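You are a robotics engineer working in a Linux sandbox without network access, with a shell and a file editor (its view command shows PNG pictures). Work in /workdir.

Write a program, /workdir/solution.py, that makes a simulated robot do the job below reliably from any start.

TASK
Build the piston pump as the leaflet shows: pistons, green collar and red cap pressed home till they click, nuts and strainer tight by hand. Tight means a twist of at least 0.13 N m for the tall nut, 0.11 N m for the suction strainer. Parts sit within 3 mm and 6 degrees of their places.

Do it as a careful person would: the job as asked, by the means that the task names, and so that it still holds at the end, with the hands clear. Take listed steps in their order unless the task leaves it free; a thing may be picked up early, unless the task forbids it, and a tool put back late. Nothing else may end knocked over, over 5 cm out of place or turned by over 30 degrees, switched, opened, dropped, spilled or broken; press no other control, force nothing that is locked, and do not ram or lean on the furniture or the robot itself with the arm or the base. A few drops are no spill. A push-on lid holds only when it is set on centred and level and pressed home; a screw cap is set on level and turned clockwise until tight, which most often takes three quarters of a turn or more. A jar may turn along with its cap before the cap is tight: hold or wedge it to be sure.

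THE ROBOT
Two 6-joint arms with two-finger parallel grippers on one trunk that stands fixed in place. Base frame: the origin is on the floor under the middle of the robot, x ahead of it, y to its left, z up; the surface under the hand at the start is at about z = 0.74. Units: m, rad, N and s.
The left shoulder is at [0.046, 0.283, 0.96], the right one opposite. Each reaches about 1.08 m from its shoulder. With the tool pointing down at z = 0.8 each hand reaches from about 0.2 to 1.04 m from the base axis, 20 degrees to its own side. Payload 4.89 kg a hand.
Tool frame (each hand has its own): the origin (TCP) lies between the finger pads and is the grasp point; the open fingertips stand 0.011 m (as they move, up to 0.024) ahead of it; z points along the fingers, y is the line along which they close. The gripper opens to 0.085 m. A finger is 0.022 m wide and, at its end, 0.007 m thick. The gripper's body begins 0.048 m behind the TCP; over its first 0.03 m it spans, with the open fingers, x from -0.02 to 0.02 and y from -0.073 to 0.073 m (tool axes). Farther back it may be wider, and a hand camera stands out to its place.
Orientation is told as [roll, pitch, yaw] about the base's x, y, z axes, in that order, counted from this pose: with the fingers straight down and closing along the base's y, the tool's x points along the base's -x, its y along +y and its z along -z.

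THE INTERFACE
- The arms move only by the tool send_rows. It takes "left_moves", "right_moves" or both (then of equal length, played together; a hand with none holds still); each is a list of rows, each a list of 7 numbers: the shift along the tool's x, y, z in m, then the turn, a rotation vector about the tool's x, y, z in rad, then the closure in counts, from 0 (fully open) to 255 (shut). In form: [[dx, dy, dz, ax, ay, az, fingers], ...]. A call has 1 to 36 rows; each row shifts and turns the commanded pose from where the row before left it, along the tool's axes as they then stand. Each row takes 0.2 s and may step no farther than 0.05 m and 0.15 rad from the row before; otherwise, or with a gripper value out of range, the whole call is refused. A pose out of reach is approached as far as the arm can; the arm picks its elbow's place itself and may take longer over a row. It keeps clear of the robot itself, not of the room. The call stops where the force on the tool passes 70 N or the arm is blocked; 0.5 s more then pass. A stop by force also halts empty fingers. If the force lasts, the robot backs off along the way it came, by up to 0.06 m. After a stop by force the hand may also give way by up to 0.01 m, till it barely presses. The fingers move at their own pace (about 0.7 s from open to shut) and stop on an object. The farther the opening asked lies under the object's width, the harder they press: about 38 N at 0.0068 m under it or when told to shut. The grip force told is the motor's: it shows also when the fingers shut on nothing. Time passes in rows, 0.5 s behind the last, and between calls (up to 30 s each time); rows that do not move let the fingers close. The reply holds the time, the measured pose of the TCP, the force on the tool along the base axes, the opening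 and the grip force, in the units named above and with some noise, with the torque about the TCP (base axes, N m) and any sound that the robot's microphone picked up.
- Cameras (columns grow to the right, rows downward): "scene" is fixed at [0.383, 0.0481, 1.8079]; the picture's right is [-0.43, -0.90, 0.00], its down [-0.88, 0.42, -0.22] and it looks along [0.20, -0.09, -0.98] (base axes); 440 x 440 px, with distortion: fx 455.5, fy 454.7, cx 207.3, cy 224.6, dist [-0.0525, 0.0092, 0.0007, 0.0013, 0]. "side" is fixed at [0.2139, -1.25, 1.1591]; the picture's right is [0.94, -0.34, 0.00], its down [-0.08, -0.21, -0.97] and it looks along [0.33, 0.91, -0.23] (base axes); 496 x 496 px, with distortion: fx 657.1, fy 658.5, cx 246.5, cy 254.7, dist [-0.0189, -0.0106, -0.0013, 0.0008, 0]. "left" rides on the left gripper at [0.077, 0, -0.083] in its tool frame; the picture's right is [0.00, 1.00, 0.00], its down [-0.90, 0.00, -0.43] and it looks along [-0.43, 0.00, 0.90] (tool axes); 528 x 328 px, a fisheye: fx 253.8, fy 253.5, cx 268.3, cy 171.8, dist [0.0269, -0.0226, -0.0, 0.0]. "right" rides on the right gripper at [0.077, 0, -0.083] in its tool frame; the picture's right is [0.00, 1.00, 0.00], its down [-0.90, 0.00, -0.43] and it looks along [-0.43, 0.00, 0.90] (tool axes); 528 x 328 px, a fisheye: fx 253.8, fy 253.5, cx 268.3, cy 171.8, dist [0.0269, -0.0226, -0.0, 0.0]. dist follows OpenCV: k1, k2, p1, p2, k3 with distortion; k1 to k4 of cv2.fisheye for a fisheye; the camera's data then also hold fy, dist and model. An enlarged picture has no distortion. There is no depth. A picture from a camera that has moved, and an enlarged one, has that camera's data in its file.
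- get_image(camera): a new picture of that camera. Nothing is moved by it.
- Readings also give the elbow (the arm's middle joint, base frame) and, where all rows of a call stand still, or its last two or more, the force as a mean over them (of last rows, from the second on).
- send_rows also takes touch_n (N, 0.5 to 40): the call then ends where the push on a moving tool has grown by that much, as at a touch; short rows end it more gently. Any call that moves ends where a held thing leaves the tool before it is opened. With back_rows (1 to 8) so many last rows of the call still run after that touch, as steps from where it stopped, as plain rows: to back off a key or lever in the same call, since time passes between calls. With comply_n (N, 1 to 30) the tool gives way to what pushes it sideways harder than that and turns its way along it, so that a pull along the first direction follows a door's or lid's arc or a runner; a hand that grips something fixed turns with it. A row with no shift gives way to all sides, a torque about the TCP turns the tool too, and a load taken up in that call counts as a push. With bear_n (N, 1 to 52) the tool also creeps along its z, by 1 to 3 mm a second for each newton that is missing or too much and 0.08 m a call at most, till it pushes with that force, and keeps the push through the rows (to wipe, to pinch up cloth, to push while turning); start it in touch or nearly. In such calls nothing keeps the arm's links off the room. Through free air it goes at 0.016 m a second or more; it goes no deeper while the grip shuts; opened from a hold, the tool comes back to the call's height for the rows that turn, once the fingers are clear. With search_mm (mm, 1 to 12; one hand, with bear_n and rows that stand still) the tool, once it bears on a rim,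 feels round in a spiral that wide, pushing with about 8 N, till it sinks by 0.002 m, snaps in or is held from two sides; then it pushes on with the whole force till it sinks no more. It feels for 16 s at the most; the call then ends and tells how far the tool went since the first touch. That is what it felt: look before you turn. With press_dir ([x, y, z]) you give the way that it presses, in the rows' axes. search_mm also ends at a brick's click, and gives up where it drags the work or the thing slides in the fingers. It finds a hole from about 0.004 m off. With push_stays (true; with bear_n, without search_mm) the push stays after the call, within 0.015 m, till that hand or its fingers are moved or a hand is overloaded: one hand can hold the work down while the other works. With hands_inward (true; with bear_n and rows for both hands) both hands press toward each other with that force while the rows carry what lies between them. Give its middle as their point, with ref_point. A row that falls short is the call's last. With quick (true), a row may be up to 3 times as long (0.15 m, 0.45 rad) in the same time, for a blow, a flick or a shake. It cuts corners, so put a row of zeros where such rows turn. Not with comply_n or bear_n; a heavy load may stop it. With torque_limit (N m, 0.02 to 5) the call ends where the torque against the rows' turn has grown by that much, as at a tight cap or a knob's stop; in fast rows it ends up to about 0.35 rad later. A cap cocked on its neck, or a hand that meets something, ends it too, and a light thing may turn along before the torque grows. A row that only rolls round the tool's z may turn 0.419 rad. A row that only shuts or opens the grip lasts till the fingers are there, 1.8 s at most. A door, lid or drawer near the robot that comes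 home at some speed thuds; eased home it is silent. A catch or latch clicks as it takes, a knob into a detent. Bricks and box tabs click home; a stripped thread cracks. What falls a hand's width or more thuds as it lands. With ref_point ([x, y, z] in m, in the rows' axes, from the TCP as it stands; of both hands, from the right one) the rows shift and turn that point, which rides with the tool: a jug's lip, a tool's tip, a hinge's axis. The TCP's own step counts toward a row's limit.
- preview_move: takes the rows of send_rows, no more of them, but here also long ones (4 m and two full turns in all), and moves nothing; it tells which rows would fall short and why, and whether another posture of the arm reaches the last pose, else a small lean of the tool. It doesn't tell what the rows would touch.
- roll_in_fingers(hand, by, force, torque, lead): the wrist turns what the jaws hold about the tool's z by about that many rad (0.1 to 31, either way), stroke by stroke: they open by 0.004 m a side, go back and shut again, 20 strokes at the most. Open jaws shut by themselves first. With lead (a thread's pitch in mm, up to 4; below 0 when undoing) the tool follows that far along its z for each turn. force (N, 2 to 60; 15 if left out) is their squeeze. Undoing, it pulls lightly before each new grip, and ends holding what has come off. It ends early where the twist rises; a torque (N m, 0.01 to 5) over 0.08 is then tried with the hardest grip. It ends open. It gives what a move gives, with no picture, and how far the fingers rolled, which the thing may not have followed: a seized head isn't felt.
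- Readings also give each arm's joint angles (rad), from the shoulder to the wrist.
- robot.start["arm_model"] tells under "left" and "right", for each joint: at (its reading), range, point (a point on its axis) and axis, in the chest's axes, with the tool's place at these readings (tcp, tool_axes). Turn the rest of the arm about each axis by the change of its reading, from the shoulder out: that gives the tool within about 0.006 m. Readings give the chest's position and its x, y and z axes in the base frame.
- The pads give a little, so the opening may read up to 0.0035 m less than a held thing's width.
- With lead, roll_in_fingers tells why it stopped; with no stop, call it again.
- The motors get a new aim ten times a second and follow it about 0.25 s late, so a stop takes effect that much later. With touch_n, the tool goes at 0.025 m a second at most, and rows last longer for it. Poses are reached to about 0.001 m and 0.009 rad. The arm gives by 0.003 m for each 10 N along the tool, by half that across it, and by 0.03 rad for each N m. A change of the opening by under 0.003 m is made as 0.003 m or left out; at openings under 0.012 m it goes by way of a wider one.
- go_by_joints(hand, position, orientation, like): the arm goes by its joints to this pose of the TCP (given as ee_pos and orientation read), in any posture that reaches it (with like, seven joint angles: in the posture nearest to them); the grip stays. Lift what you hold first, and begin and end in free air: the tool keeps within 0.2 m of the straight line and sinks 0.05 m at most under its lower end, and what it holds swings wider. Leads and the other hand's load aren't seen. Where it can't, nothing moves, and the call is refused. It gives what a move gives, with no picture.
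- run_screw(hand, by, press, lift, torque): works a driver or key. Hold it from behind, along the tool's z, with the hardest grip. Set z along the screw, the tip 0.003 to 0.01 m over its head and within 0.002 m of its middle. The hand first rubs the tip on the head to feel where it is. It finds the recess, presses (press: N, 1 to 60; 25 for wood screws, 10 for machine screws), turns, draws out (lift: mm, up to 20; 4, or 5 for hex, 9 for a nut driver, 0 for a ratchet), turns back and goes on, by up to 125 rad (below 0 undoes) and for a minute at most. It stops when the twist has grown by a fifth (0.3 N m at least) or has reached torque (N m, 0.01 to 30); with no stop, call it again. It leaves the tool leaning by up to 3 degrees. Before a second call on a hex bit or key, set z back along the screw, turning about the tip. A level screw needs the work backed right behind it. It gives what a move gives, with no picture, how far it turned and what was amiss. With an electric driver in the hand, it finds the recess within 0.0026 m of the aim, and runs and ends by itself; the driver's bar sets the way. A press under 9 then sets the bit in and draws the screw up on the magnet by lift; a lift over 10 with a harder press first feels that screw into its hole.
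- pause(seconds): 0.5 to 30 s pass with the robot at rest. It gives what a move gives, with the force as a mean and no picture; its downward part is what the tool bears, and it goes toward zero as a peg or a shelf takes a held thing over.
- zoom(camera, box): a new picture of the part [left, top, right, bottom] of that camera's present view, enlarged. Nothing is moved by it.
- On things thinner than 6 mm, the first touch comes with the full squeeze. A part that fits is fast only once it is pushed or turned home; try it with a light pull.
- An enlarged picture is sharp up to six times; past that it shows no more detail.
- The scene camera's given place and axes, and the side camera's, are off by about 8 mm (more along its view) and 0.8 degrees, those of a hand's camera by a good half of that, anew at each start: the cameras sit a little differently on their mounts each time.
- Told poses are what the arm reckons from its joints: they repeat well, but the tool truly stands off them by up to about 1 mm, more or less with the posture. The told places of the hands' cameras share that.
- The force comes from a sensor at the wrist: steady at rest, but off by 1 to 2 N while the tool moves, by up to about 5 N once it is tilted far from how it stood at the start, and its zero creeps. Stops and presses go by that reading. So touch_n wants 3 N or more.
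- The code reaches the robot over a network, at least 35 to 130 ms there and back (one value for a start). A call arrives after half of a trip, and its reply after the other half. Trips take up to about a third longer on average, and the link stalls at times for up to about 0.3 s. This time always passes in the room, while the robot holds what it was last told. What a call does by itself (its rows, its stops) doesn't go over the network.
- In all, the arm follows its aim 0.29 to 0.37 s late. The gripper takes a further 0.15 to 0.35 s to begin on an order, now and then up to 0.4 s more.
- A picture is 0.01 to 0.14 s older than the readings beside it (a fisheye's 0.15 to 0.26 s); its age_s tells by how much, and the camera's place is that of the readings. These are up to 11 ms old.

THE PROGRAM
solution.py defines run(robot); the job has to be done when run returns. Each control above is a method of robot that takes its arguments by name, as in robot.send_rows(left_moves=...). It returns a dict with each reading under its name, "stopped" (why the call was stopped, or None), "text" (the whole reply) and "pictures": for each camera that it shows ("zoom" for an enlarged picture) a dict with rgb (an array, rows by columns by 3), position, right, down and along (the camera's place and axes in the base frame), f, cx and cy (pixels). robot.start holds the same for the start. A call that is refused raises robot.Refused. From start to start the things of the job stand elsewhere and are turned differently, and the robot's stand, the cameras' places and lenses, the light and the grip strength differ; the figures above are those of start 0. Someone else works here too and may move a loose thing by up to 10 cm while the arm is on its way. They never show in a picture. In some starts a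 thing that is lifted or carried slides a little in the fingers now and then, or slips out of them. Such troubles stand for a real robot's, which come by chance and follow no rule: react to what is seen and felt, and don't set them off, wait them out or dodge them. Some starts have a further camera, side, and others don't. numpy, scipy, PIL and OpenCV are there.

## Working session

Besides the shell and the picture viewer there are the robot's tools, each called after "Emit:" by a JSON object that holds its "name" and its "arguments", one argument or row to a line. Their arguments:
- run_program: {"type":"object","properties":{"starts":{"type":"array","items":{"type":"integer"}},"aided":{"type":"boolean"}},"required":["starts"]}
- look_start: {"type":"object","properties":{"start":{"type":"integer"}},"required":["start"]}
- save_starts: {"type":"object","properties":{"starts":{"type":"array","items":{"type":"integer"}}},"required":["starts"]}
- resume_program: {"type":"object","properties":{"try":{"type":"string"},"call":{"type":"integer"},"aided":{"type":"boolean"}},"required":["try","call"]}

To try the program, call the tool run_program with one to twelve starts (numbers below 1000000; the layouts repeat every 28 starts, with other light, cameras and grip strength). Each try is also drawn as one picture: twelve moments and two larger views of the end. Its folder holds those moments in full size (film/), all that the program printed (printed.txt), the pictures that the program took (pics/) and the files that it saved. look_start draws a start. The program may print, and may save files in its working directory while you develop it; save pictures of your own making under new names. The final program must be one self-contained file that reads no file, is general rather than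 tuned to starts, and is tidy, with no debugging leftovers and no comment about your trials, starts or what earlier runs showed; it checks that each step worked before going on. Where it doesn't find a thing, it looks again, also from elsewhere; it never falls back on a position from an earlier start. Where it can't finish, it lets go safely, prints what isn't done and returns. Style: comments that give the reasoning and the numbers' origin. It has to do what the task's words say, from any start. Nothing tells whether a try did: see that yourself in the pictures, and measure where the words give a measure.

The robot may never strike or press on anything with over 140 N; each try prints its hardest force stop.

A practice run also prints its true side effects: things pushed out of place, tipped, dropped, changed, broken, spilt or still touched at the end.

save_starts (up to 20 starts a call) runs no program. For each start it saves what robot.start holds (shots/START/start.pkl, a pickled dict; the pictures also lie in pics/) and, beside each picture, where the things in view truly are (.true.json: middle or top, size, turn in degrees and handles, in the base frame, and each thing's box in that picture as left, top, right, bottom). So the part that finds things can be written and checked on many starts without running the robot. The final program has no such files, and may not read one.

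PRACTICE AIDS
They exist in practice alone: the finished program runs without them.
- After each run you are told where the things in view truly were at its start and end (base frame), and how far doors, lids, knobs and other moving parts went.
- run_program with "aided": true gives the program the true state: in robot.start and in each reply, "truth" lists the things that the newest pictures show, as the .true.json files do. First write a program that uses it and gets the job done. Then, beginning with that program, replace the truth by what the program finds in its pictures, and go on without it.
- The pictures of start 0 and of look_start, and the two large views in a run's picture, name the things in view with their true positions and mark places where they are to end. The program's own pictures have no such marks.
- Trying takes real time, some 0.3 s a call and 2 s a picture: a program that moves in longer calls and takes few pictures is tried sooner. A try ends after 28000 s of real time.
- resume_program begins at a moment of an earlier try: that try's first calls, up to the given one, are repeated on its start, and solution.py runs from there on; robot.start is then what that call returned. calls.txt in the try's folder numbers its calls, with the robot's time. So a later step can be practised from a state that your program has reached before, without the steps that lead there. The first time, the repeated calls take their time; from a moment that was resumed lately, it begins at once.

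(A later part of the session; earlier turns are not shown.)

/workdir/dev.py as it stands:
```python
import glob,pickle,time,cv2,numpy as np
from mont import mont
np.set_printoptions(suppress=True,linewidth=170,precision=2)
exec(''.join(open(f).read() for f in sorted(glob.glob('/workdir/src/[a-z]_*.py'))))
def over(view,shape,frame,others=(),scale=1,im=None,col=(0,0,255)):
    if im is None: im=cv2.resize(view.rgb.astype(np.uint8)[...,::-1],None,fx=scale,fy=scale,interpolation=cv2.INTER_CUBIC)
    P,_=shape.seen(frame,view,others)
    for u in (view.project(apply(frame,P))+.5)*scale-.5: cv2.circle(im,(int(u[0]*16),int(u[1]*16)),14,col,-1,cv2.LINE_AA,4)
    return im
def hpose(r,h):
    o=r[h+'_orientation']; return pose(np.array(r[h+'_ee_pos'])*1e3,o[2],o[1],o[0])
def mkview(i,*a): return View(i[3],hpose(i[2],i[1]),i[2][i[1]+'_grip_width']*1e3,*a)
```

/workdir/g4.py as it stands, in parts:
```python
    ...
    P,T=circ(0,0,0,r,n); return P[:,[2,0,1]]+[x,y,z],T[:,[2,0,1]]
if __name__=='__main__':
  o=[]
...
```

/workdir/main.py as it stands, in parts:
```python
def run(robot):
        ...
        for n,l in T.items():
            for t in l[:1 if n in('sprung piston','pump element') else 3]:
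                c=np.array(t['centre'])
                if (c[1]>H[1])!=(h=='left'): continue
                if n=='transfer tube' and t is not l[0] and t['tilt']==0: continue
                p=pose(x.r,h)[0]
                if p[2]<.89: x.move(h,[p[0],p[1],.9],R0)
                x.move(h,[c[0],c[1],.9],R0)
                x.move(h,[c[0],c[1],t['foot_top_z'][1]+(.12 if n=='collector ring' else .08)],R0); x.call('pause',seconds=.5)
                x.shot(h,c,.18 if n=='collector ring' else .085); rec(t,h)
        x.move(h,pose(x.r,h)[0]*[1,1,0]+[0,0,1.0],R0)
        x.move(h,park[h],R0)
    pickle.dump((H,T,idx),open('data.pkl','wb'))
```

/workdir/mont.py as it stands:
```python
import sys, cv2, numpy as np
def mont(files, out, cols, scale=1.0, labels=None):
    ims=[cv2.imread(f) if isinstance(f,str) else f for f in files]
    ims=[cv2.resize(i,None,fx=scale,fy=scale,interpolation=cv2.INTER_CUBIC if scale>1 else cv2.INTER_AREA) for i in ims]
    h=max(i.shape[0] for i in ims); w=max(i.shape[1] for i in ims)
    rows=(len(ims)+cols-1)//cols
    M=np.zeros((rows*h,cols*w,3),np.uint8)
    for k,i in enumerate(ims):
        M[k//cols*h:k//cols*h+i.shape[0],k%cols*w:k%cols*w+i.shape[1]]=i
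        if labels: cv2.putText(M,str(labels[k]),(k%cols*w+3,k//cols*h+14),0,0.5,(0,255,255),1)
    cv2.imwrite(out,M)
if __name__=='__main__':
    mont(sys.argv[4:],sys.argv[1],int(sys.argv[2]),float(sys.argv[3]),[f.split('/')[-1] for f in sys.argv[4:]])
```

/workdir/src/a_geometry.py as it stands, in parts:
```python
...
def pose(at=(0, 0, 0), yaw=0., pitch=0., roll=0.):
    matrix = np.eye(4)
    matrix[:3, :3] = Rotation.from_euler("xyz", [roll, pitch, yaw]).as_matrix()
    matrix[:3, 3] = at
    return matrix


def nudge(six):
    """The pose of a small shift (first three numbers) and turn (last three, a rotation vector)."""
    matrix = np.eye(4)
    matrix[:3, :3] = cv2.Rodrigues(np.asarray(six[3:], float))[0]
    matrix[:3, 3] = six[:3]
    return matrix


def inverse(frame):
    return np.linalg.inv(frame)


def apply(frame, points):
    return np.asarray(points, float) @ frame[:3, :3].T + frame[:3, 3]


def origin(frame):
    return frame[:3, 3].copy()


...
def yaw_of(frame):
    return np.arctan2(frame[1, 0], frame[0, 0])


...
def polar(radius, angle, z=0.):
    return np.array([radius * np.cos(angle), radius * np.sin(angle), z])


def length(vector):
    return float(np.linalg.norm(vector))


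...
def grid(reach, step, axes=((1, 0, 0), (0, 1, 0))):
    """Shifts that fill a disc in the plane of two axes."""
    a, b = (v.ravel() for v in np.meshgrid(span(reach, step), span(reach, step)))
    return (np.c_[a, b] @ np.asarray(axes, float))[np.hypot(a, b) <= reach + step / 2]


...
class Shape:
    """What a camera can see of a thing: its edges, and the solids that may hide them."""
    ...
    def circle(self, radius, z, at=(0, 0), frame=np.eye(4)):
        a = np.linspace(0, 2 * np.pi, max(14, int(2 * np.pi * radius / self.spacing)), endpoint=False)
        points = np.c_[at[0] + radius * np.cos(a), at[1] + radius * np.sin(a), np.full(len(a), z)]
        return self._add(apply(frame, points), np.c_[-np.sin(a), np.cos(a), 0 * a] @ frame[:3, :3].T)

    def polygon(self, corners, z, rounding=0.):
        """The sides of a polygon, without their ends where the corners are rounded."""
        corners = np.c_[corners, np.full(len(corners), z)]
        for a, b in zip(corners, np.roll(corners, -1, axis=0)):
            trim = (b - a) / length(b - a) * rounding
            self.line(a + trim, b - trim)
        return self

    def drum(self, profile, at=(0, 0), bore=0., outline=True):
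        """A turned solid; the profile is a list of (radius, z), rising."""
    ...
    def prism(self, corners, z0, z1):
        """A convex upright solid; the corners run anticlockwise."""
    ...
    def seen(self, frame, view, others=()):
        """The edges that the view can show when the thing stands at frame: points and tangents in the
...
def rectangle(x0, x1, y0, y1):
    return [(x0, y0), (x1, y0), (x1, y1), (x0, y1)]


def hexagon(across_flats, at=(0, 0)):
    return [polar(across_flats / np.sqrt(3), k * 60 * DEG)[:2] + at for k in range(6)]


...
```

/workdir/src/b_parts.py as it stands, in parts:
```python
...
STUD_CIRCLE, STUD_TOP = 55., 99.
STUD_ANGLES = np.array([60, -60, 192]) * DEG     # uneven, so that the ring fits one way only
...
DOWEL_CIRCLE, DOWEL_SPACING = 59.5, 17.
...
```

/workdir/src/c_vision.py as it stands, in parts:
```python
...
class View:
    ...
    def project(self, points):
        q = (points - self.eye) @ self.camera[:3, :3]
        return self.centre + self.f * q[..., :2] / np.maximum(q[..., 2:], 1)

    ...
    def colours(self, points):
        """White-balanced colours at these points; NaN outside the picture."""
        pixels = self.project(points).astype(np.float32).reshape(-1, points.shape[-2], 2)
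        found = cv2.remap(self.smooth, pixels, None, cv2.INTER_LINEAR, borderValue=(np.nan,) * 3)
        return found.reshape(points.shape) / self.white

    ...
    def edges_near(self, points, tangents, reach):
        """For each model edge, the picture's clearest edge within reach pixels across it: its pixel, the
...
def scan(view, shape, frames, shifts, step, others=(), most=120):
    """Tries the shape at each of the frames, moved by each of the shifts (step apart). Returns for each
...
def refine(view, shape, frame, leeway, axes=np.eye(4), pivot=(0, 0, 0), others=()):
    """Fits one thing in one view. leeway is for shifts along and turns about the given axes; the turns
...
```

View /workdir/v/a.png

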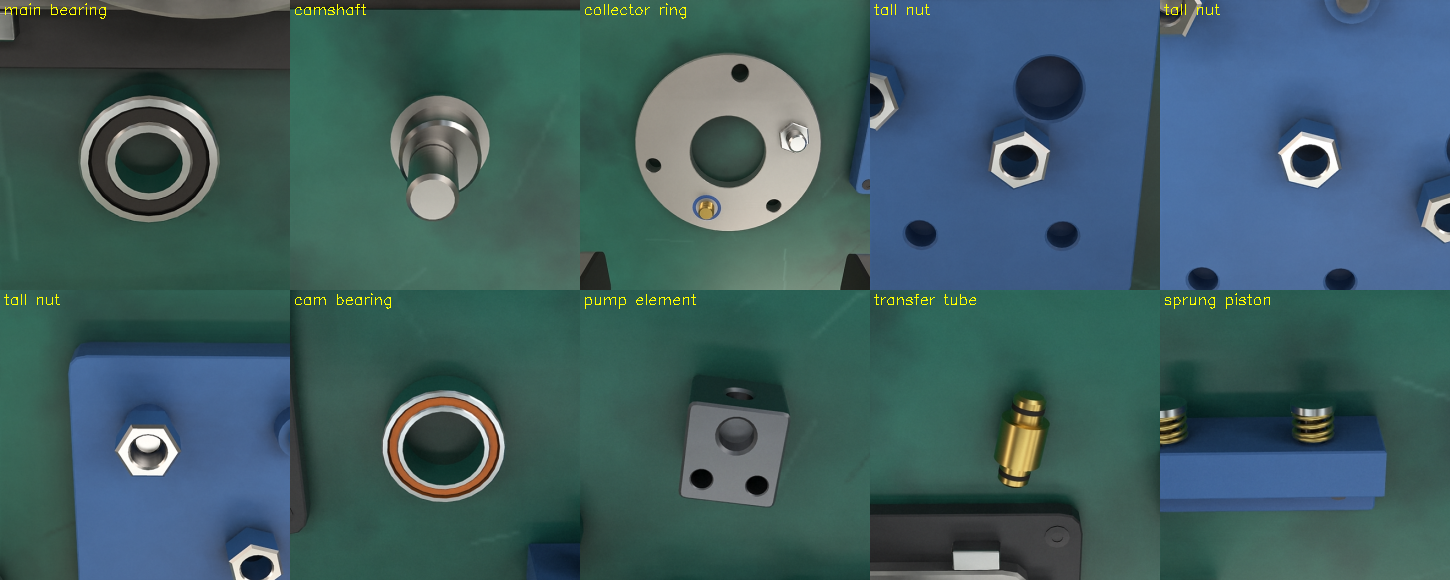

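View /workdir/v/b.png

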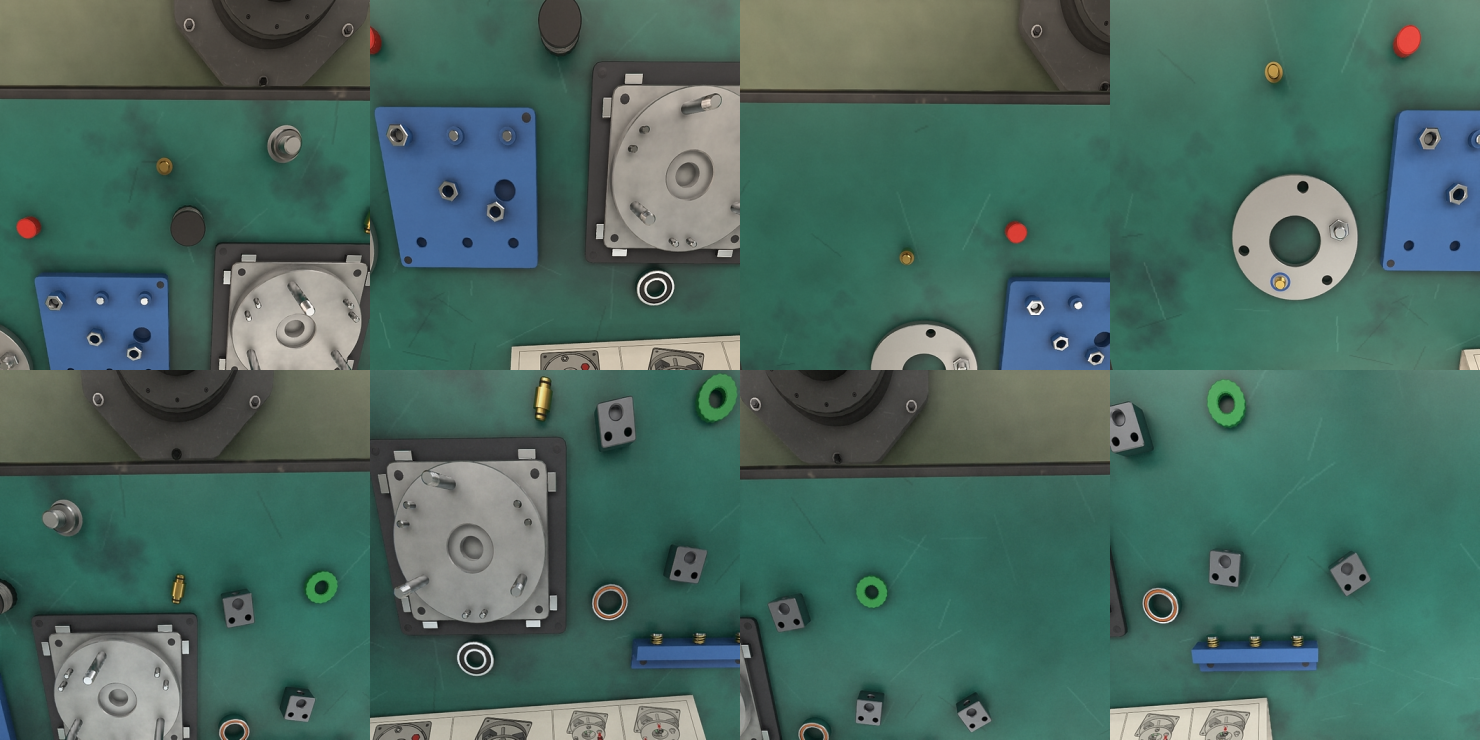

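```bash
cd /workdir && python3 mont.py v/a.png 4 0.6 runs/004_start2/pics/00[1-8]_zoom.png; cat runs/010_start11/calls.txt | head -20; cat runs/010_start11/printed.txt | head -40
```

```text
1 2.9 s send_rows
2 5.1 s send_rows
3 6.1 s pause
4 6.2 s zoom
5 8.2 s send_rows
6 9.3 s pause
7 9.3 s zoom
8 10.9 s send_rows
9 12.0 s pause
10 12.1 s zoom
11 14.8 s send_rows
12 15.9 s pause
13 16.0 s zoom
14 18.7 s send_rows
15 19.8 s pause
16 19.9 s zoom
17 22.6 s send_rows
18 23.7 s pause
19 23.8 s zoom
20 26.5 s send_rows
```

View /workdir/v/a.png

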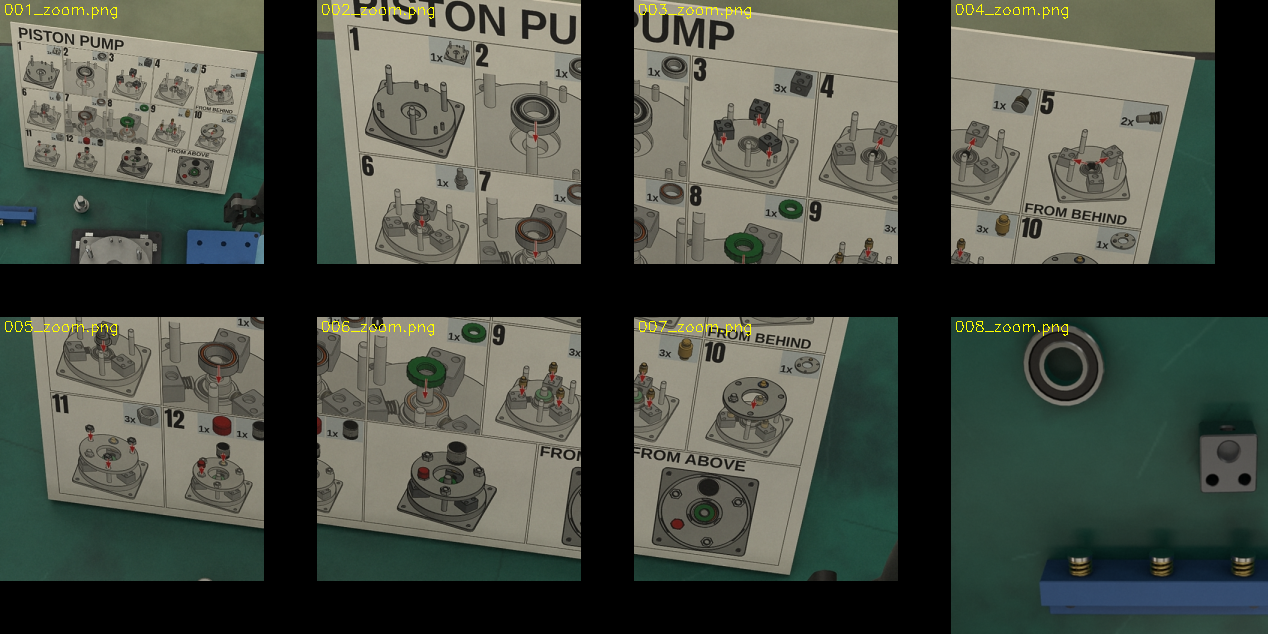

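```bash
cd /workdir && cat >> src/b_parts.py <<'E'


# ------------------------------------------------------------------------------ the loose parts
# A part's axes: origin in the middle of its foot, z up as it sits in the pump.

def loop(radius, z, count=12):
    return np.array([polar(radius, k * 2 * np.pi / count, z) for k in range(count)])


class Kind:
    """A sort of part. period is the turn after which it looks the same (0 if it is round); paint lists
    (points, colour) that tell it from things of a like outline."""

    def __init__(self, name, count, radius, height, shape, paint, period=0.):
        self.name, self.count, self.radius, self.height = name, count, radius, height
        self.shape, self.paint, self.period = shape, paint, period


def element_shape():
    """x points away from the pump's middle: the port is near the inner face, which has the bore."""
    shape = Shape().polygon(rectangle(-15.8, 15.8, -14.4, 14.4), 26, rounding=2.5).prism(rectangle(-16, 16, -15, 15), 0, 26)
    shape.circle(6.2, 26, (PORT_AT, 0)).circle(5.2, 0, frame=pose((-16, 0, BORE_AT), pitch=90 * DEG))
    for side in (-1, 1):
        shape.circle(3.2, 26, (DOWELS_AT, side * DOWEL_SPACING / 2))
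    return shape


def camshaft_shape():
    """x points to the cam's high side."""
    cam = (THROW, 0)
    shape = Shape(1.5).drum([(10, 0), (10, 22)], outline=False).drum([(15.5, 22), (15.5, 24)], cam).circle(15.5, 24, cam)
    shape.drum([(12.4, 24), (12.4, 36.8), (11.2, 38)], cam).circle(11.2, 38, cam)
    return shape.drum([(7, 38), (7, 62.8), (5.8, 64)]).circle(5.8, 64).circle(7, 62.8)


def ring_shape():
    """x points to the brass nipple."""
    shape = Shape(4.).drum([(66, 0), (66, 12)], bore=27, outline=False).circle(65.6, 12).circle(27.2, 12)
    shape.spacing = 1.2                          # the small features alone tell how it is turned
    for angle in STUD_ANGLES:
        shape.circle(5.6, 12, polar(STUD_CIRCLE, angle))
    shape.drum([(5.9, 12), (5.9, 20), (4.7, NIPPLE[2])], NIPPLE[:2]).circle(4.7, NIPPLE[2], NIPPLE).circle(11, 12, NIPPLE)
    shape.drum([(10.5, 12), (10.5, 16.6), (6, 16.7), (6, 28), (4.8, OUTLET[2])], OUTLET[:2], outline=False)
    return shape.circle(4.8, OUTLET[2], OUTLET)


def piston_shape():
    """z runs from the head's face to the tip of the stem."""
    shape = Shape(0.8).drum([(7, 0), (7, 2.7), (6.3, 2.8), (6.3, 12), (4, 12.1), (4, 26)], outline=False)
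    shape.circle(7, 0).circle(7, 2.7).circle(4, 25.3)
    shape.walls.append((np.zeros(2), 4, 14, 24.5))
    return shape


def bearing_shape(radius, height, edges):
    shape = Shape().drum([(radius, 0), (radius, height - 0.7), (edges[0], height)], bore=edges[-1], outline=False)
    for edge in edges:
        shape.circle(edge, height)
    return shape


PORT_AT, DOWELS_AT, BORE_AT = -6.4, 9.1, 14.3    # on an element
THROW = 2.                                       # the cam's middle lies this far off the shaft's
NIPPLE, OUTLET = np.array([47, 0, 21.1]), np.array([-27.8, 38.1, 29.1])      # their tops, on the ring

MAIN_BEARING = Kind("main bearing", 1, 21, 12, bearing_shape(21, 12, (20.2, 17.9, 12.3, 10)),
                    [(loop(15, 12), "dark"), (loop(19.1, 12), "grey")])
CAM_BEARING = Kind("cam bearing", 1, 19, 14, bearing_shape(19, 14, (18.5, 17.1, 13.8, 12.5)), [(loop(15.4, 14), "orange")])
ELEMENT = Kind("pump element", 3, 22, 26, element_shape(), [(loop(11.5, 26)[2:-1], "grey")], 2 * np.pi)
CAMSHAFT = Kind("camshaft", 1, 17.5, 64, camshaft_shape(), [(loop(3, 64), "grey")], 2 * np.pi)
COLLAR = Kind("green collar", 1, 17, 8,
              Shape().drum([(16.5, 0), (16.5, 8)], bore=7.2, outline=False).circle(16.5, 8).circle(16.5, 0).circle(8.2, 8),
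              [(loop(12, 8), "green")])
TUBE = Kind("transfer tube", 3, 7.5, 30,
            Shape(1.).drum([(5, 0), (5, 8), (7.5, 8.01), (7.5, 22), (5, 22.01), (5, 29), (4, 30)])
            .circle(7.5, 22).circle(7.5, 8).circle(5, 29).circle(4, 30), [(loop(2, 30, 6), "brass")])
RING = Kind("collector ring", 1, 66, 29, ring_shape(), [(loop(32, 12), "grey")], 2 * np.pi)
NUT = Kind("tall nut", 3, 10, 12,
           Shape(1.).prism(hexagon(17), 0, 12).polygon(hexagon(16.8), 12, rounding=1).circle(6, 12),
           [(loop(7.3, 12), "grey")], 60 * DEG)
CAP = Kind("red cap", 1, 10, 15, Shape(1.5).drum([(10, 0), (10, 14), (9, 15)]).circle(10, 14).circle(10, 0),
           [(loop(5, 15), "red")])
STRAINER = Kind("suction strainer", 1, 17, 37.5,
                Shape().drum([(16.7, 0), (16.7, 33.8), (17, 33.9), (17, 36.8), (16.2, 37.5)])
                .circle(17, 36.8).circle(16.4, 12).circle(16.7, 0), [(loop(10, 37.5), "dark")])
PISTON = Kind("sprung piston", 3, 7, 26, piston_shape(), [])
E
cat > t2.py <<'E'
from dev import *
K={k.name:k for k in (MAIN_BEARING,CAM_BEARING,ELEMENT,CAMSHAFT,TUBE,RING,NUT)}
ims=[];lab=[]
for d in sorted(glob.glob('runs/010*/data.pkl')):
    H,T,idx=pickle.load(open(d,'rb')); cal=pickle.load(open(d.replace('data','cal'),'rb'))
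    for i in idx:
        t=i[0]
        if not isinstance(t,dict) or t['name'] not in K: continue
        k=K[t['name']]; m,h,w=cal[i[1]]; v=mkview(i,m,w)
        if k is not ELEMENT and t['tilt']>5: continue
        c=np.array(t['centre'])*1e3; c[2]=h[2,3]+(t['foot_top_z'][0]-.74)*1e3
        fr=[pose(c,a) for a in (np.arange(0,k.period,min(10*DEG,2/k.radius)) if k.period else [0])]
        s,f=scan(v,k.shape,fr,grid(6,1),1)[0]
        sh,f=refine(v,k.shape,f,[2,2,.01,1e-4,1e-4,.2 if k.period else 1e-4])
        sh2,f2=refine(v,k.shape,f,[2,2,5,1e-4,1e-4,.2 if k.period else 1e-4])
        print(d[9:16],k.name,round(s,2),round(sh,2),origin(f)-c,'dz',round(f2[2,3]-c[2],2),round(sh2,2),round(yaw_of(f)/DEG),t['yaw'],[np.median(v.colours(apply(f,p)),axis=0) for p,_ in k.paint])
        if d[14:16]=='12': ims.append(over(v,k.shape,f))
mont(ims,'v/a.png',4,.7)
E
python3 t2.py
```

```text
start11 main bearing 0.94 1.0 [-0.83  0.65 -0.  ] dz -0.41 1.0 0 103.0 [array([0.32, 0.31, 0.3 ]), array([0.94, 0.98, 0.99])]
start11 camshaft 0.77 0.65 [-2.54 -1.15 -0.  ] dz -0.32 0.65 68 97.0 [array([1.1 , 1.12, 1.13])]
start11 collector ring 0.91 0.92 [-1.49  0.85 -0.  ] dz -0.88 0.91 -20 -110.0 [array([1.03, 1.05, 1.04])]
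start11 tall nut 0.93 0.51 [-1.16  0.93  0.  ] dz 0.87 0.65 50 -70.0 [array([1.26, 1.31, 1.36])]
start11 tall nut 0.9 0.49 [-1.23  0.58 -0.  ] dz -0.48 0.57 17 -105.0 [array([1.48, 1.52, 1.57])]
start11 tall nut 0.86 0.56 [-1.84  0.72  0.  ] dz 0.86 0.62 30 -90.0 [array([1.53, 1.57, 1.63])]
start11 cam bearing 0.96 0.99 [ 1.6  -0.89  0.  ] dz 0.06 0.99 0 80.0 [array([1.1 , 0.6 , 0.32])]
start11 pump element 0.8 0.47 [ 1.08 -0.72 -0.  ] dz -0.66 0.61 -8 173.0 [array([0.72, 0.74, 0.78])]
start12 transfer tube 0.74 0.93 [-2.02 -0.07  0.  ] dz 0.53 0.95 0 -167.0 [array([1.46, 1.28, 0.73])]
start12 collector ring 0.91 0.92 [-2.49 -0.5  -0.  ] dz -0.81 0.92 -47 -137.0 [array([1.16, 1.16, 1.16])]
start12 tall nut 0.93 0.46 [-2.16 -0.24 -0.  ] dz -0.53 0.44 1 -118.0 [array([1.42, 1.43, 1.42])]
start12 tall nut 0.92 0.34 [-2.16 -0.78 -0.  ] dz -0.11 0.51 21 -98.0 [array([1.39, 1.39, 1.41])]
start12 main bearing 0.95 0.99 [ 1.09  0.36 -0.  ] dz -0.34 0.99 0 180.0 [array([0.41, 0.41, 0.4 ]), array([1.36, 1.36, 1.38])]
start12 camshaft 0.82 0.88 [ 0.09  0.96 -0.  ] dz -0.12 0.89 -31 -30.0 [array([1.32, 1.32, 1.33])]
start12 cam bearing 0.97 0.99 [1.94 0.   0.  ] dz 0.3 1.0 0 176.0 [array([1.12, 0.66, 0.4 ])]
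start12 pump element 0.84 0.57 [ 1.25 -0.19 -0.  ] dz -0.59 0.6 -37 144.0 [array([0.83, 0.85, 0.89])]
start25 collector ring 0.9 0.89 [-0.85 -0.93 -0.  ] dz -0.51 0.89 72 -18.0 [array([1.  , 1.01, 1.  ])]
start25 tall nut 0.93 0.48 [-1.22 -0.82 -0.  ] dz -0.35 0.43 48 -73.0 [array([1.26, 1.31, 1.37])]
start25 tall nut 0.88 0.46 [-1.79 -0.79  0.  ] dz -0.37 0.43 22 -96.0 [array([1.36, 1.4 , 1.48])]
start25 main bearing 0.95 0.96 [ 0.02  0.91 -0.  ] dz -0.19 0.96 0 15.0 [array([0.41, 0.4 , 0.4 ]), array([1.25, 1.29, 1.39])]
start25 camshaft 0.79 0.8 [ 1.49  0.35 -0.  ] dz 0.03 0.82 169 171.0 [array([0.93, 0.96, 0.96])]
start25 cam bearing 0.98 0.93 [0.17 0.42 0.  ] dz 0.16 0.91 0 47.0 [array([1.22, 0.7 , 0.38])]
start25 pump element 0.84 0.56 [-0.99  0.25 -0.  ] dz -1.55 0.66 25 -154.0 [array([0.71, 0.74, 0.78])]
start25 transfer tube 0.68 0.75 [-0.12  0.55  0.  ] dz 0.38 0.76 0 -159.0 [array([0.94, 0.81, 0.43])]
start27 camshaft 0.8 0.93 [3.91 0.93 0.  ] dz 0.08 0.92 -138 -139.0 [array([1.  , 1.01, 1.  ])]
start27 transfer tube 0.74 0.91 [1.98 0.15 0.  ] dz 0.37 0.92 0 4.0 [array([1.15, 1.02, 0.57])]
start27 collector ring 0.88 0.91 [ 2.35 -0.16 -0.  ] dz -0.65 0.92 -148 122.0 [array([0.9 , 0.91, 0.9 ])]
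start27 tall nut 0.91 0.34 [ 0.79 -0.92 -0.  ] dz -0.01 0.34 39 -81.0 [array([1.14, 1.22, 1.25])]
start27 tall nut 0.93 0.37 [ 0.84 -0.61 -0.  ] dz 0.05 0.38 9 -112.0 [array([1.15, 1.31, 1.38])]
start27 tall nut 0.92 0.3 [ 1.96 -1.01 -0.  ] dz -0.39 0.32 31 -89.0 [array([1.15, 1.29, 1.31])]
start27 main bearing 0.95 1.0 [-0.91 -0.36 -0.  ] dz -0.54 1.0 0 -83.0 [array([0.37, 0.37, 0.36]), array([1.31, 1.34, 1.38])]
start27 cam bearing 0.97 1.0 [-1.44 -0.6  -0.  ] dz -0.05 1.0 0 -122.0 [array([1.1 , 0.63, 0.34])]
start27 pump element 0.81 0.58 [-1.58 -0.59 -0.  ] dz -0.5 0.62 -36 146.0 [array([0.72, 0.74, 0.77])]
```

View /workdir/v/a.png

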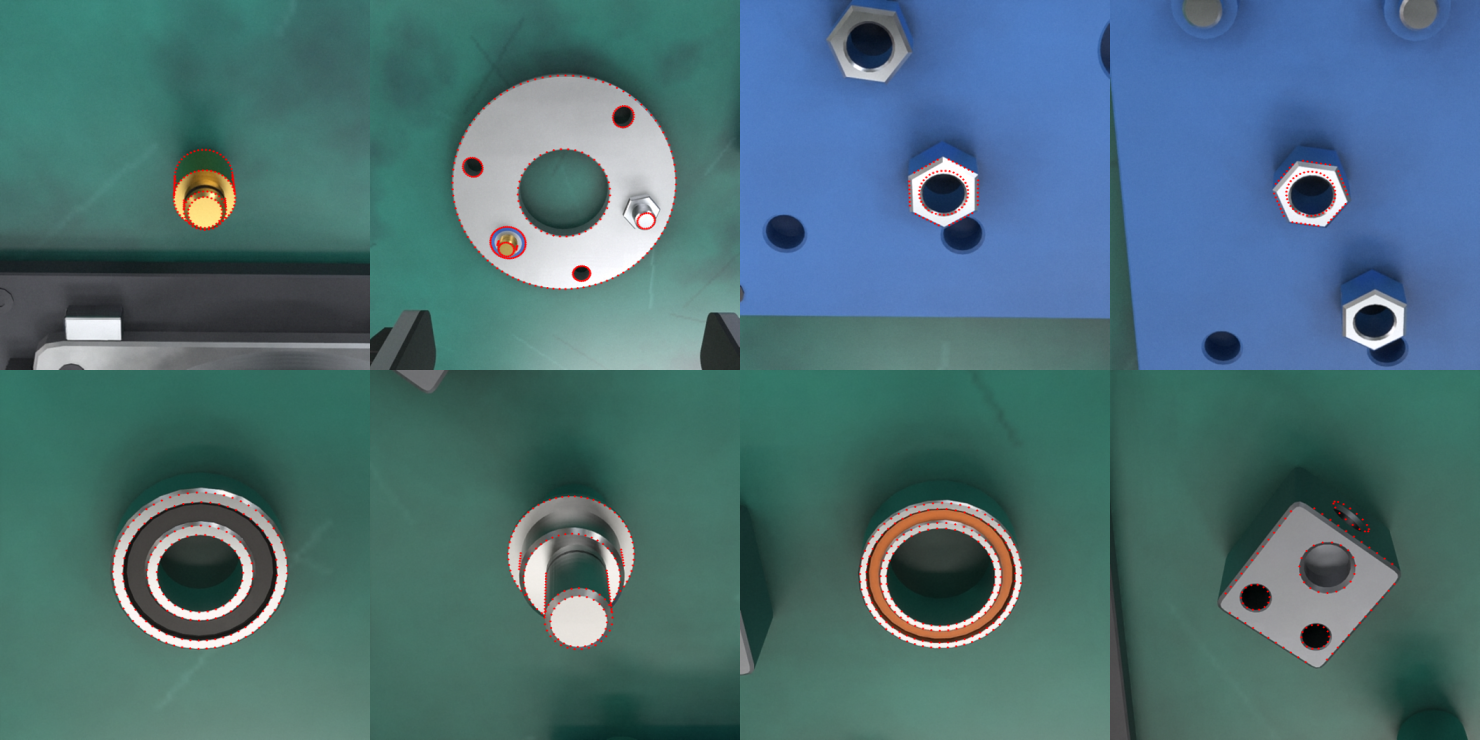

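```bash
cd /workdir && cat > t3.py <<'E'
from dev import *
K={k.name:k for k in (ELEMENT,NUT)}
ims=[];lab=[]
for d in sorted(glob.glob('runs/010*/data.pkl'))[1:]:
    H,T,idx=pickle.load(open(d,'rb')); cal=pickle.load(open(d.replace('data','cal'),'rb')); done=set()
    for i in idx:
        t=i[0]
        if not isinstance(t,dict) or t['name'] not in K or t['name'] in done: continue
        k=K[t['name']]; m,h,w=cal[i[1]]; v=mkview(i,m,w)
        if k is not ELEMENT and t['tilt']>5: continue
        done.add(t['name'])
        c=np.array(t['centre'])*1e3; c[2]=h[2,3]+(t['foot_top_z'][0]-.74)*1e3
        fr=[pose(c,a) for a in (np.arange(0,k.period,min(10*DEG,2/k.radius)) if k.period else [0])]
        s,f=scan(v,k.shape,fr,grid(6,1),1)[0]
        sh,f=refine(v,k.shape,f,[2,2,.01,1e-4,1e-4,.2 if k.period else 1e-4])
        sc=3 if k is NUT else 1.7
        im=over(v,k.shape,f,scale=sc); u=(v.project(apply(f,[0,0,k.height*.7]))*sc).astype(int)
        ims.append(im[max(0,u[1]-250):u[1]+250,max(0,u[0]-250):u[0]+250])
mont(ims,'v/a.png',3,1)
E
python3 t3.py
```

```text
(no output)
```

View /workdir/v/a.png

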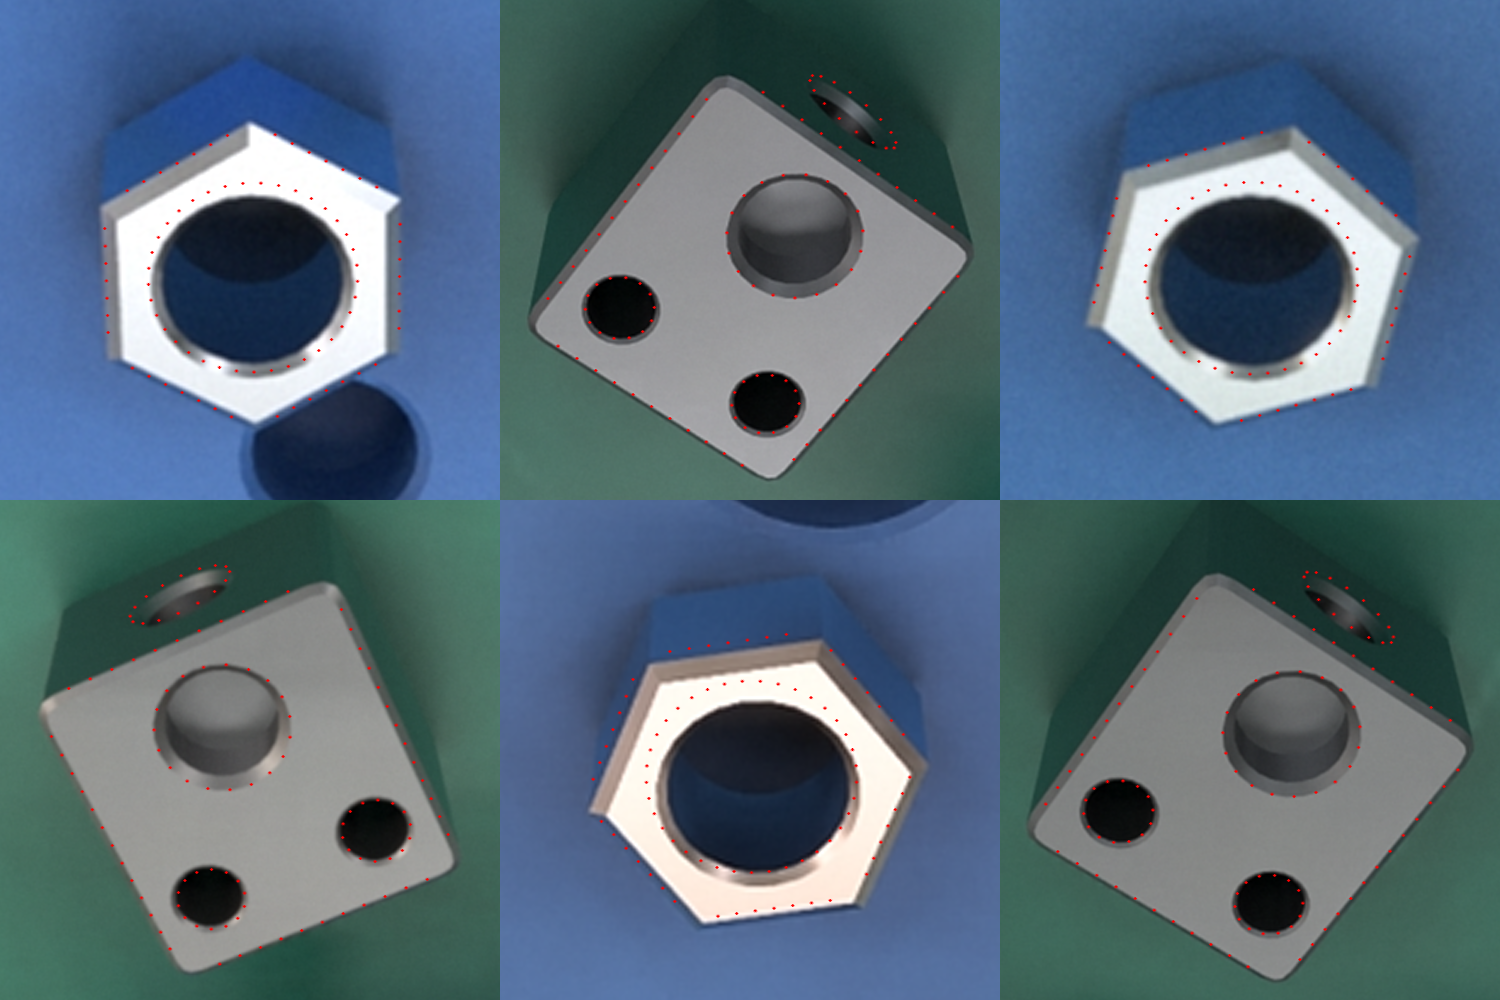

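```bash
cd /workdir && cat > fitdim.py <<'E'
from dev import *
from scipy.optimize import least_squares
def fitdims(make,p0,items,names=None,rounds=4):
    """items: list of [view, frame, leeway(6), axes or None]; joint fit of dims + poses"""
    p=np.array(p0,float)
    for r in range(rounds):
        sh0=make(p); data=[]; shares=[]
        for it in items:
            v,f,lee=it[:3]; ax=it[3] if len(it)>3 else np.eye(4)
            s,f=refine(v,sh0,f,lee,ax); it[1]=f; shares.append(s)
            P,Tn=sh0.seen(f,v)
            # keep only the fixed edges (not outlines)
            ii=[np.where((sh0.points==q).all(axis=1))[0] for q in P]; keep=[k for k,a in enumerate(ii) if len(a)]; ii=np.array([ii[k][0] for k in keep])
            px,n,w=v.edges_near(apply(f,P[keep]),Tn[keep]@f[:3,:3].T,3 if r<2 else 2)
            ab=ax.copy(); ab[:3,3]=origin(f)
            data.append((v,ab,inverse(ab)@f,ii,px,n,w,np.array(lee)))
        print(r,p,np.round(shares,2))
        def res(x):
            sh=make(x[:len(p)]); out=[]
            assert len(sh.points)==len(sh0.points)
            for k,(v,ab,rest,ii,px,n,w,lee) in enumerate(data):
                y=x[len(p)+6*k:][:6]
                out.append(((v.project(apply(ab@nudge(y*lee)@rest,sh.points[ii]))-px)*n).sum(axis=1)*np.sqrt(w)); out.append(y*1.5)
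            return np.concatenate(out+[(x[:len(p)]-p)*3])
        p=least_squares(res,np.r_[p,np.zeros(6*len(items))],loss='cauchy',f_scale=.7,max_nfev=12).x[:len(p)]
    print('final',dict(zip(names,np.round(p,2))) if names else p)
    return p
class Fixed(Shape):
    "fixed point counts"
    def _segment(s,a,b):
        a,b=np.asarray(a,float),np.asarray(b,float); sh=(np.arange(10)[:,None]+.5)/10
        return a+(b-a)*sh,np.tile((b-a)/length(b-a),(10,1))
    def circle(s,radius,z,at=(0,0),frame=np.eye(4)):
        s.spacing=2*np.pi*radius/30.5; return Shape.circle(s,radius,z,at,frame)
def hover_items(k):
    out=[]
    for d in sorted(glob.glob('runs/010*/data.pkl')):
        H,T,idx=pickle.load(open(d,'rb')); cal=pickle.load(open(d.replace('data','cal'),'rb'))
        for i in idx:
            t=i[0]
            if not isinstance(t,dict) or t['name']!=k.name or (k is not ELEMENT and t['tilt']>5): continue
            m,h,w=cal[i[1]]; v=mkview(i,m,w)
            c=np.array(t['centre'])*1e3; c[2]=h[2,3]+(t['foot_top_z'][0]-.74)*1e3
            fr=[pose(c,a) for a in (np.arange(0,k.period,min(10*DEG,2/k.radius)) if k.period else [0])]
            out.append([v,scan(v,k.shape,fr,grid(6,1),1)[0][1],[2,2,.3,1e-4,1e-4,.2 if k.period else 1e-4]])
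    return out
if __name__=='__main__':
    fitdims(lambda p:Fixed().polygon(hexagon(p[0]),12,1).polygon(hexagon(p[1]),12-p[2],1).circle(p[3],12).circle(p[4],12-p[5]).prism(hexagon(15),0,11.8).prism(hexagon(16.8),0,11.2) if 0 else
       Fixed().polygon(hexagon(p[0]),12,1).polygon(hexagon(p[1]),12-p[2],1).circle(p[3],12).circle(p[4],12-p[5]).drum([(8.5,0),(8.5,11.2),(7.7,12)],bore=5.5,outline=False),[15.4,17,.8,5.7,5.1,.6],hover_items(NUT),'top af ch hole in hch'.split())
    def el(p):
        s=Fixed().polygon(rectangle(-p[0],p[0],-p[1],p[1]),26,2.5).polygon(rectangle(-p[0]-p[2],p[0]+p[2],-p[1]-p[2],p[1]+p[2]),26-p[2],2.5).prism(rectangle(-15.4,15.4,-14.4,14.4),0,26)
        s.circle(p[3],26,(p[4],0)).circle(p[5],0,frame=pose((-p[0]-p[2],0,p[6]),pitch=90*DEG))
        for side in(-1,1): s.circle(p[7],26,(p[8],side*p[9])).circle(p[10],25.6,(p[8],side*p[9]))
        return s
    fitdims(el,[15.4,14.4,.6,6.1,-6.4,4.7,14.3,3.5,9.1,8.5,3.1],hover_items(ELEMENT),'l w ch port at bore z dr dx dy dr2'.split())
E
python3 fitdim.py
```

```text
0 [15.4 17.   0.8  5.7  5.1  0.6] [0.79 0.88 0.89 0.83 0.88 0.87 0.79 0.38 0.93 0.85]
1 [15.28 16.81  1.45  5.81  5.34  1.01] [0.87 0.9  0.86 0.9  0.89 0.91 0.78 0.87 0.9  0.86]
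2 [15.28 16.74  1.53  5.81  5.38  1.09] [0.84 0.95 0.88 0.81 0.9  0.9  0.8  0.87 0.9  0.88]
3 [15.28 16.77  1.49  5.81  5.38  1.09] [0.87 0.92 0.86 0.84 0.87 0.91 0.8  0.86 0.92 0.87]
final {'top': np.float64(15.28), 'af': np.float64(16.77), 'ch': np.float64(1.5), 'hole': np.float64(5.81), 'in': np.float64(5.38), 'hch': np.float64(1.09)}
0 [15.4 14.4  0.6  6.1 -6.4  4.7 14.3  3.5  9.1  8.5  3.1] [0.53 0.51 0.52 0.51]
1 [15.11 14.23  0.76  6.22 -6.78  4.77 13.61  3.58  8.67  8.49  3.26] [0.83 0.85 0.77 0.85]
2 [15.05 14.22  0.81  6.22 -6.81  5.17 13.96  3.59  8.63  8.49  3.27] [0.88 0.88 0.84 0.9 ]
3 [15.05 14.21  0.81  6.22 -6.82  5.19 13.96  3.6   8.64  8.49  3.27] [0.88 0.87 0.83 0.89]
final {'l': np.float64(15.05), 'w': np.float64(14.22), 'ch': np.float64(0.81), 'port': np.float64(6.22), 'at': np.float64(-6.82), 'bore': np.float64(5.19), 'z': np.float64(13.96), 'dr': np.float64(3.6), 'dx': np.float64(8.64), 'dy': np.float64(8.49), 'dr2': np.float64(3.27)}
```

```bash
cd /workdir && python3 - <<'E'
import pickle,numpy as np
for s in (0,7,22):
    d=pickle.load(open(f'shots/{s}/start.pkl','rb'))
    if s==0:
        print(d.keys())
        m=d['arm_model']
        print(m.keys())
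        for k,v in m['left'].items(): print(k,v)
        print({k:(v if k!='rgb' else v.shape) for k,v in d['pictures']['left'].items()})
    print(d['chest position'],d['chest axes'])
E
grep -h -o '"name": "[^"]*"' shots/*/pics/*.true.json | sort | uniq -c; tail -c 1500 runs/009_start2/printed.txt
```

```text
dict_keys(['stopped', 'text', 'time_s', 'left_ee_pos', 'left_orientation', 'left_wrist_force', 'left_wrist_torque', 'left_grip_width', 'left_finger_force', 'left_joint angles', 'left_elbow', 'right_ee_pos', 'right_orientation', 'right_wrist_force', 'right_wrist_torque', 'right_grip_width', 'right_finger_force', 'right_joint angles', 'right_elbow', 'chest position', 'chest axes', 'pictures', 'arm_model'])
dict_keys(['left', 'right'])
at [0.10228, 0.07016, 0.0, 1.79891, 1.87012, 1.57062, 0.10088]
range [[-2.96706, 2.96706], [-1.65806, 1.95477], [0.0, 0.0], [0.03491, 2.86234], [-1.15192, 4.76475], [-2.96706, 2.96706], [-3.05433, 3.05433]]
point [[0.06, 0.42, 0.0], [0.0459, 0.2827, 0.0], [0.0459, 0.2827, 0.0], [0.0889, 0.41, 0.424], [0.4617, 0.3718, 0.3087], [0.4487, 0.2454, 0.3087], [0.5483, 0.2352, 0.2089]]
axis [[0.0, 0.0, -1.0], [0.1021, 0.9948, 0.0], [0.0, 0.0, 0.0], [0.1021, 0.9948, 0.0], [-0.1021, -0.9948, 0.0], [0.9948, -0.1021, 0.0011], [-0.0011, 0.0002, 1.0]]
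slides [False, False, False, False, False, False, False]
tcp [0.5484, 0.2352, 0.0668]
tool_axes [[-1.0, 0.0013, -0.0011], [0.0013, 1.0, -0.0002], [0.0011, -0.0002, -1.0]]
{'position': array([0.4725, 0.2358, 1.1085]), 'right': array([ 4.e-04,  1.e+00, -4.e-04]), 'down': array([ 9.018e-01, -2.000e-04,  4.322e-01]), 'along': array([ 4.322e-01, -6.000e-04, -9.018e-01]), 'f': 253.8, 'cx': 268.3, 'cy': 171.8, 'fy': 253.5, 'dist': array([ 0.0269, -0.0226, -0.    ,  0.    ]), 'model': 'fisheye', 'age_s': 0.231, 'rgb': (328, 528, 3)}
[0.0, 0.0001, 0.96] [[1.0, -0.0002, 0.0], [0.0002, 1.0, 0.0], [0.0, 0.0, 1.0]]
[-0.0001, -0.0001, 0.96] [[1.0, 0.0, 0.0], [0.0, 1.0, 0.0], [0.0, 0.0, 1.0]]
[0.0, 0.0001, 0.9601] [[1.0, -0.0002, 0.0], [0.0002, 1.0, 0.0], [0.0, 0.0, 1.0]]
    112 "name": "cam bearing"
    112 "name": "camshaft"
    112 "name": "collector ring"
    112 "name": "main bearing"
    336 "name": "pump element"
    336 "name": "sprung piston"
    336 "name": "tall nut"
    336 "name": "transfer tube"
['shaft', 'shaft', 'shaft', 'shaft', 'ring', 'ring', 'ring', 'ring', 'tray', 'tray', 'tray', 'tray', 'nut', 'nut', 'nut', 'nut', 'tube', 'tube', 'tube', 'tube', 'cap', 'cap', 'cap', 'cap', 'strainer', 'strainer', 'strainer', 'strainer', 'collar', 'collar', 'collar', 'collar', 'main', 'main', 'main', 'main', 'el', 'el', 'el', 'el', 'rack', 'rack', 'rack', 'rack', 'piston', 'piston', 'piston', 'piston']
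```

```bash
cd /workdir && python3 - <<'E'
from mont import *
import cv2,pickle
ims=[cv2.warpAffine(pickle.load(open(f'shots/{s}/start.pkl','rb'))['pictures']['scene']['rgb'][...,::-1].copy(),cv2.getRotationMatrix2D((220,200),-25,1),(440,440))[20:330] for s in (1,3,6,9,13,17,22,23,27)]
mont(ims,'v/a.png',3,1.1,[1,3,6,9,13,17,22,23,27])
E
```

```text
(no output)
```

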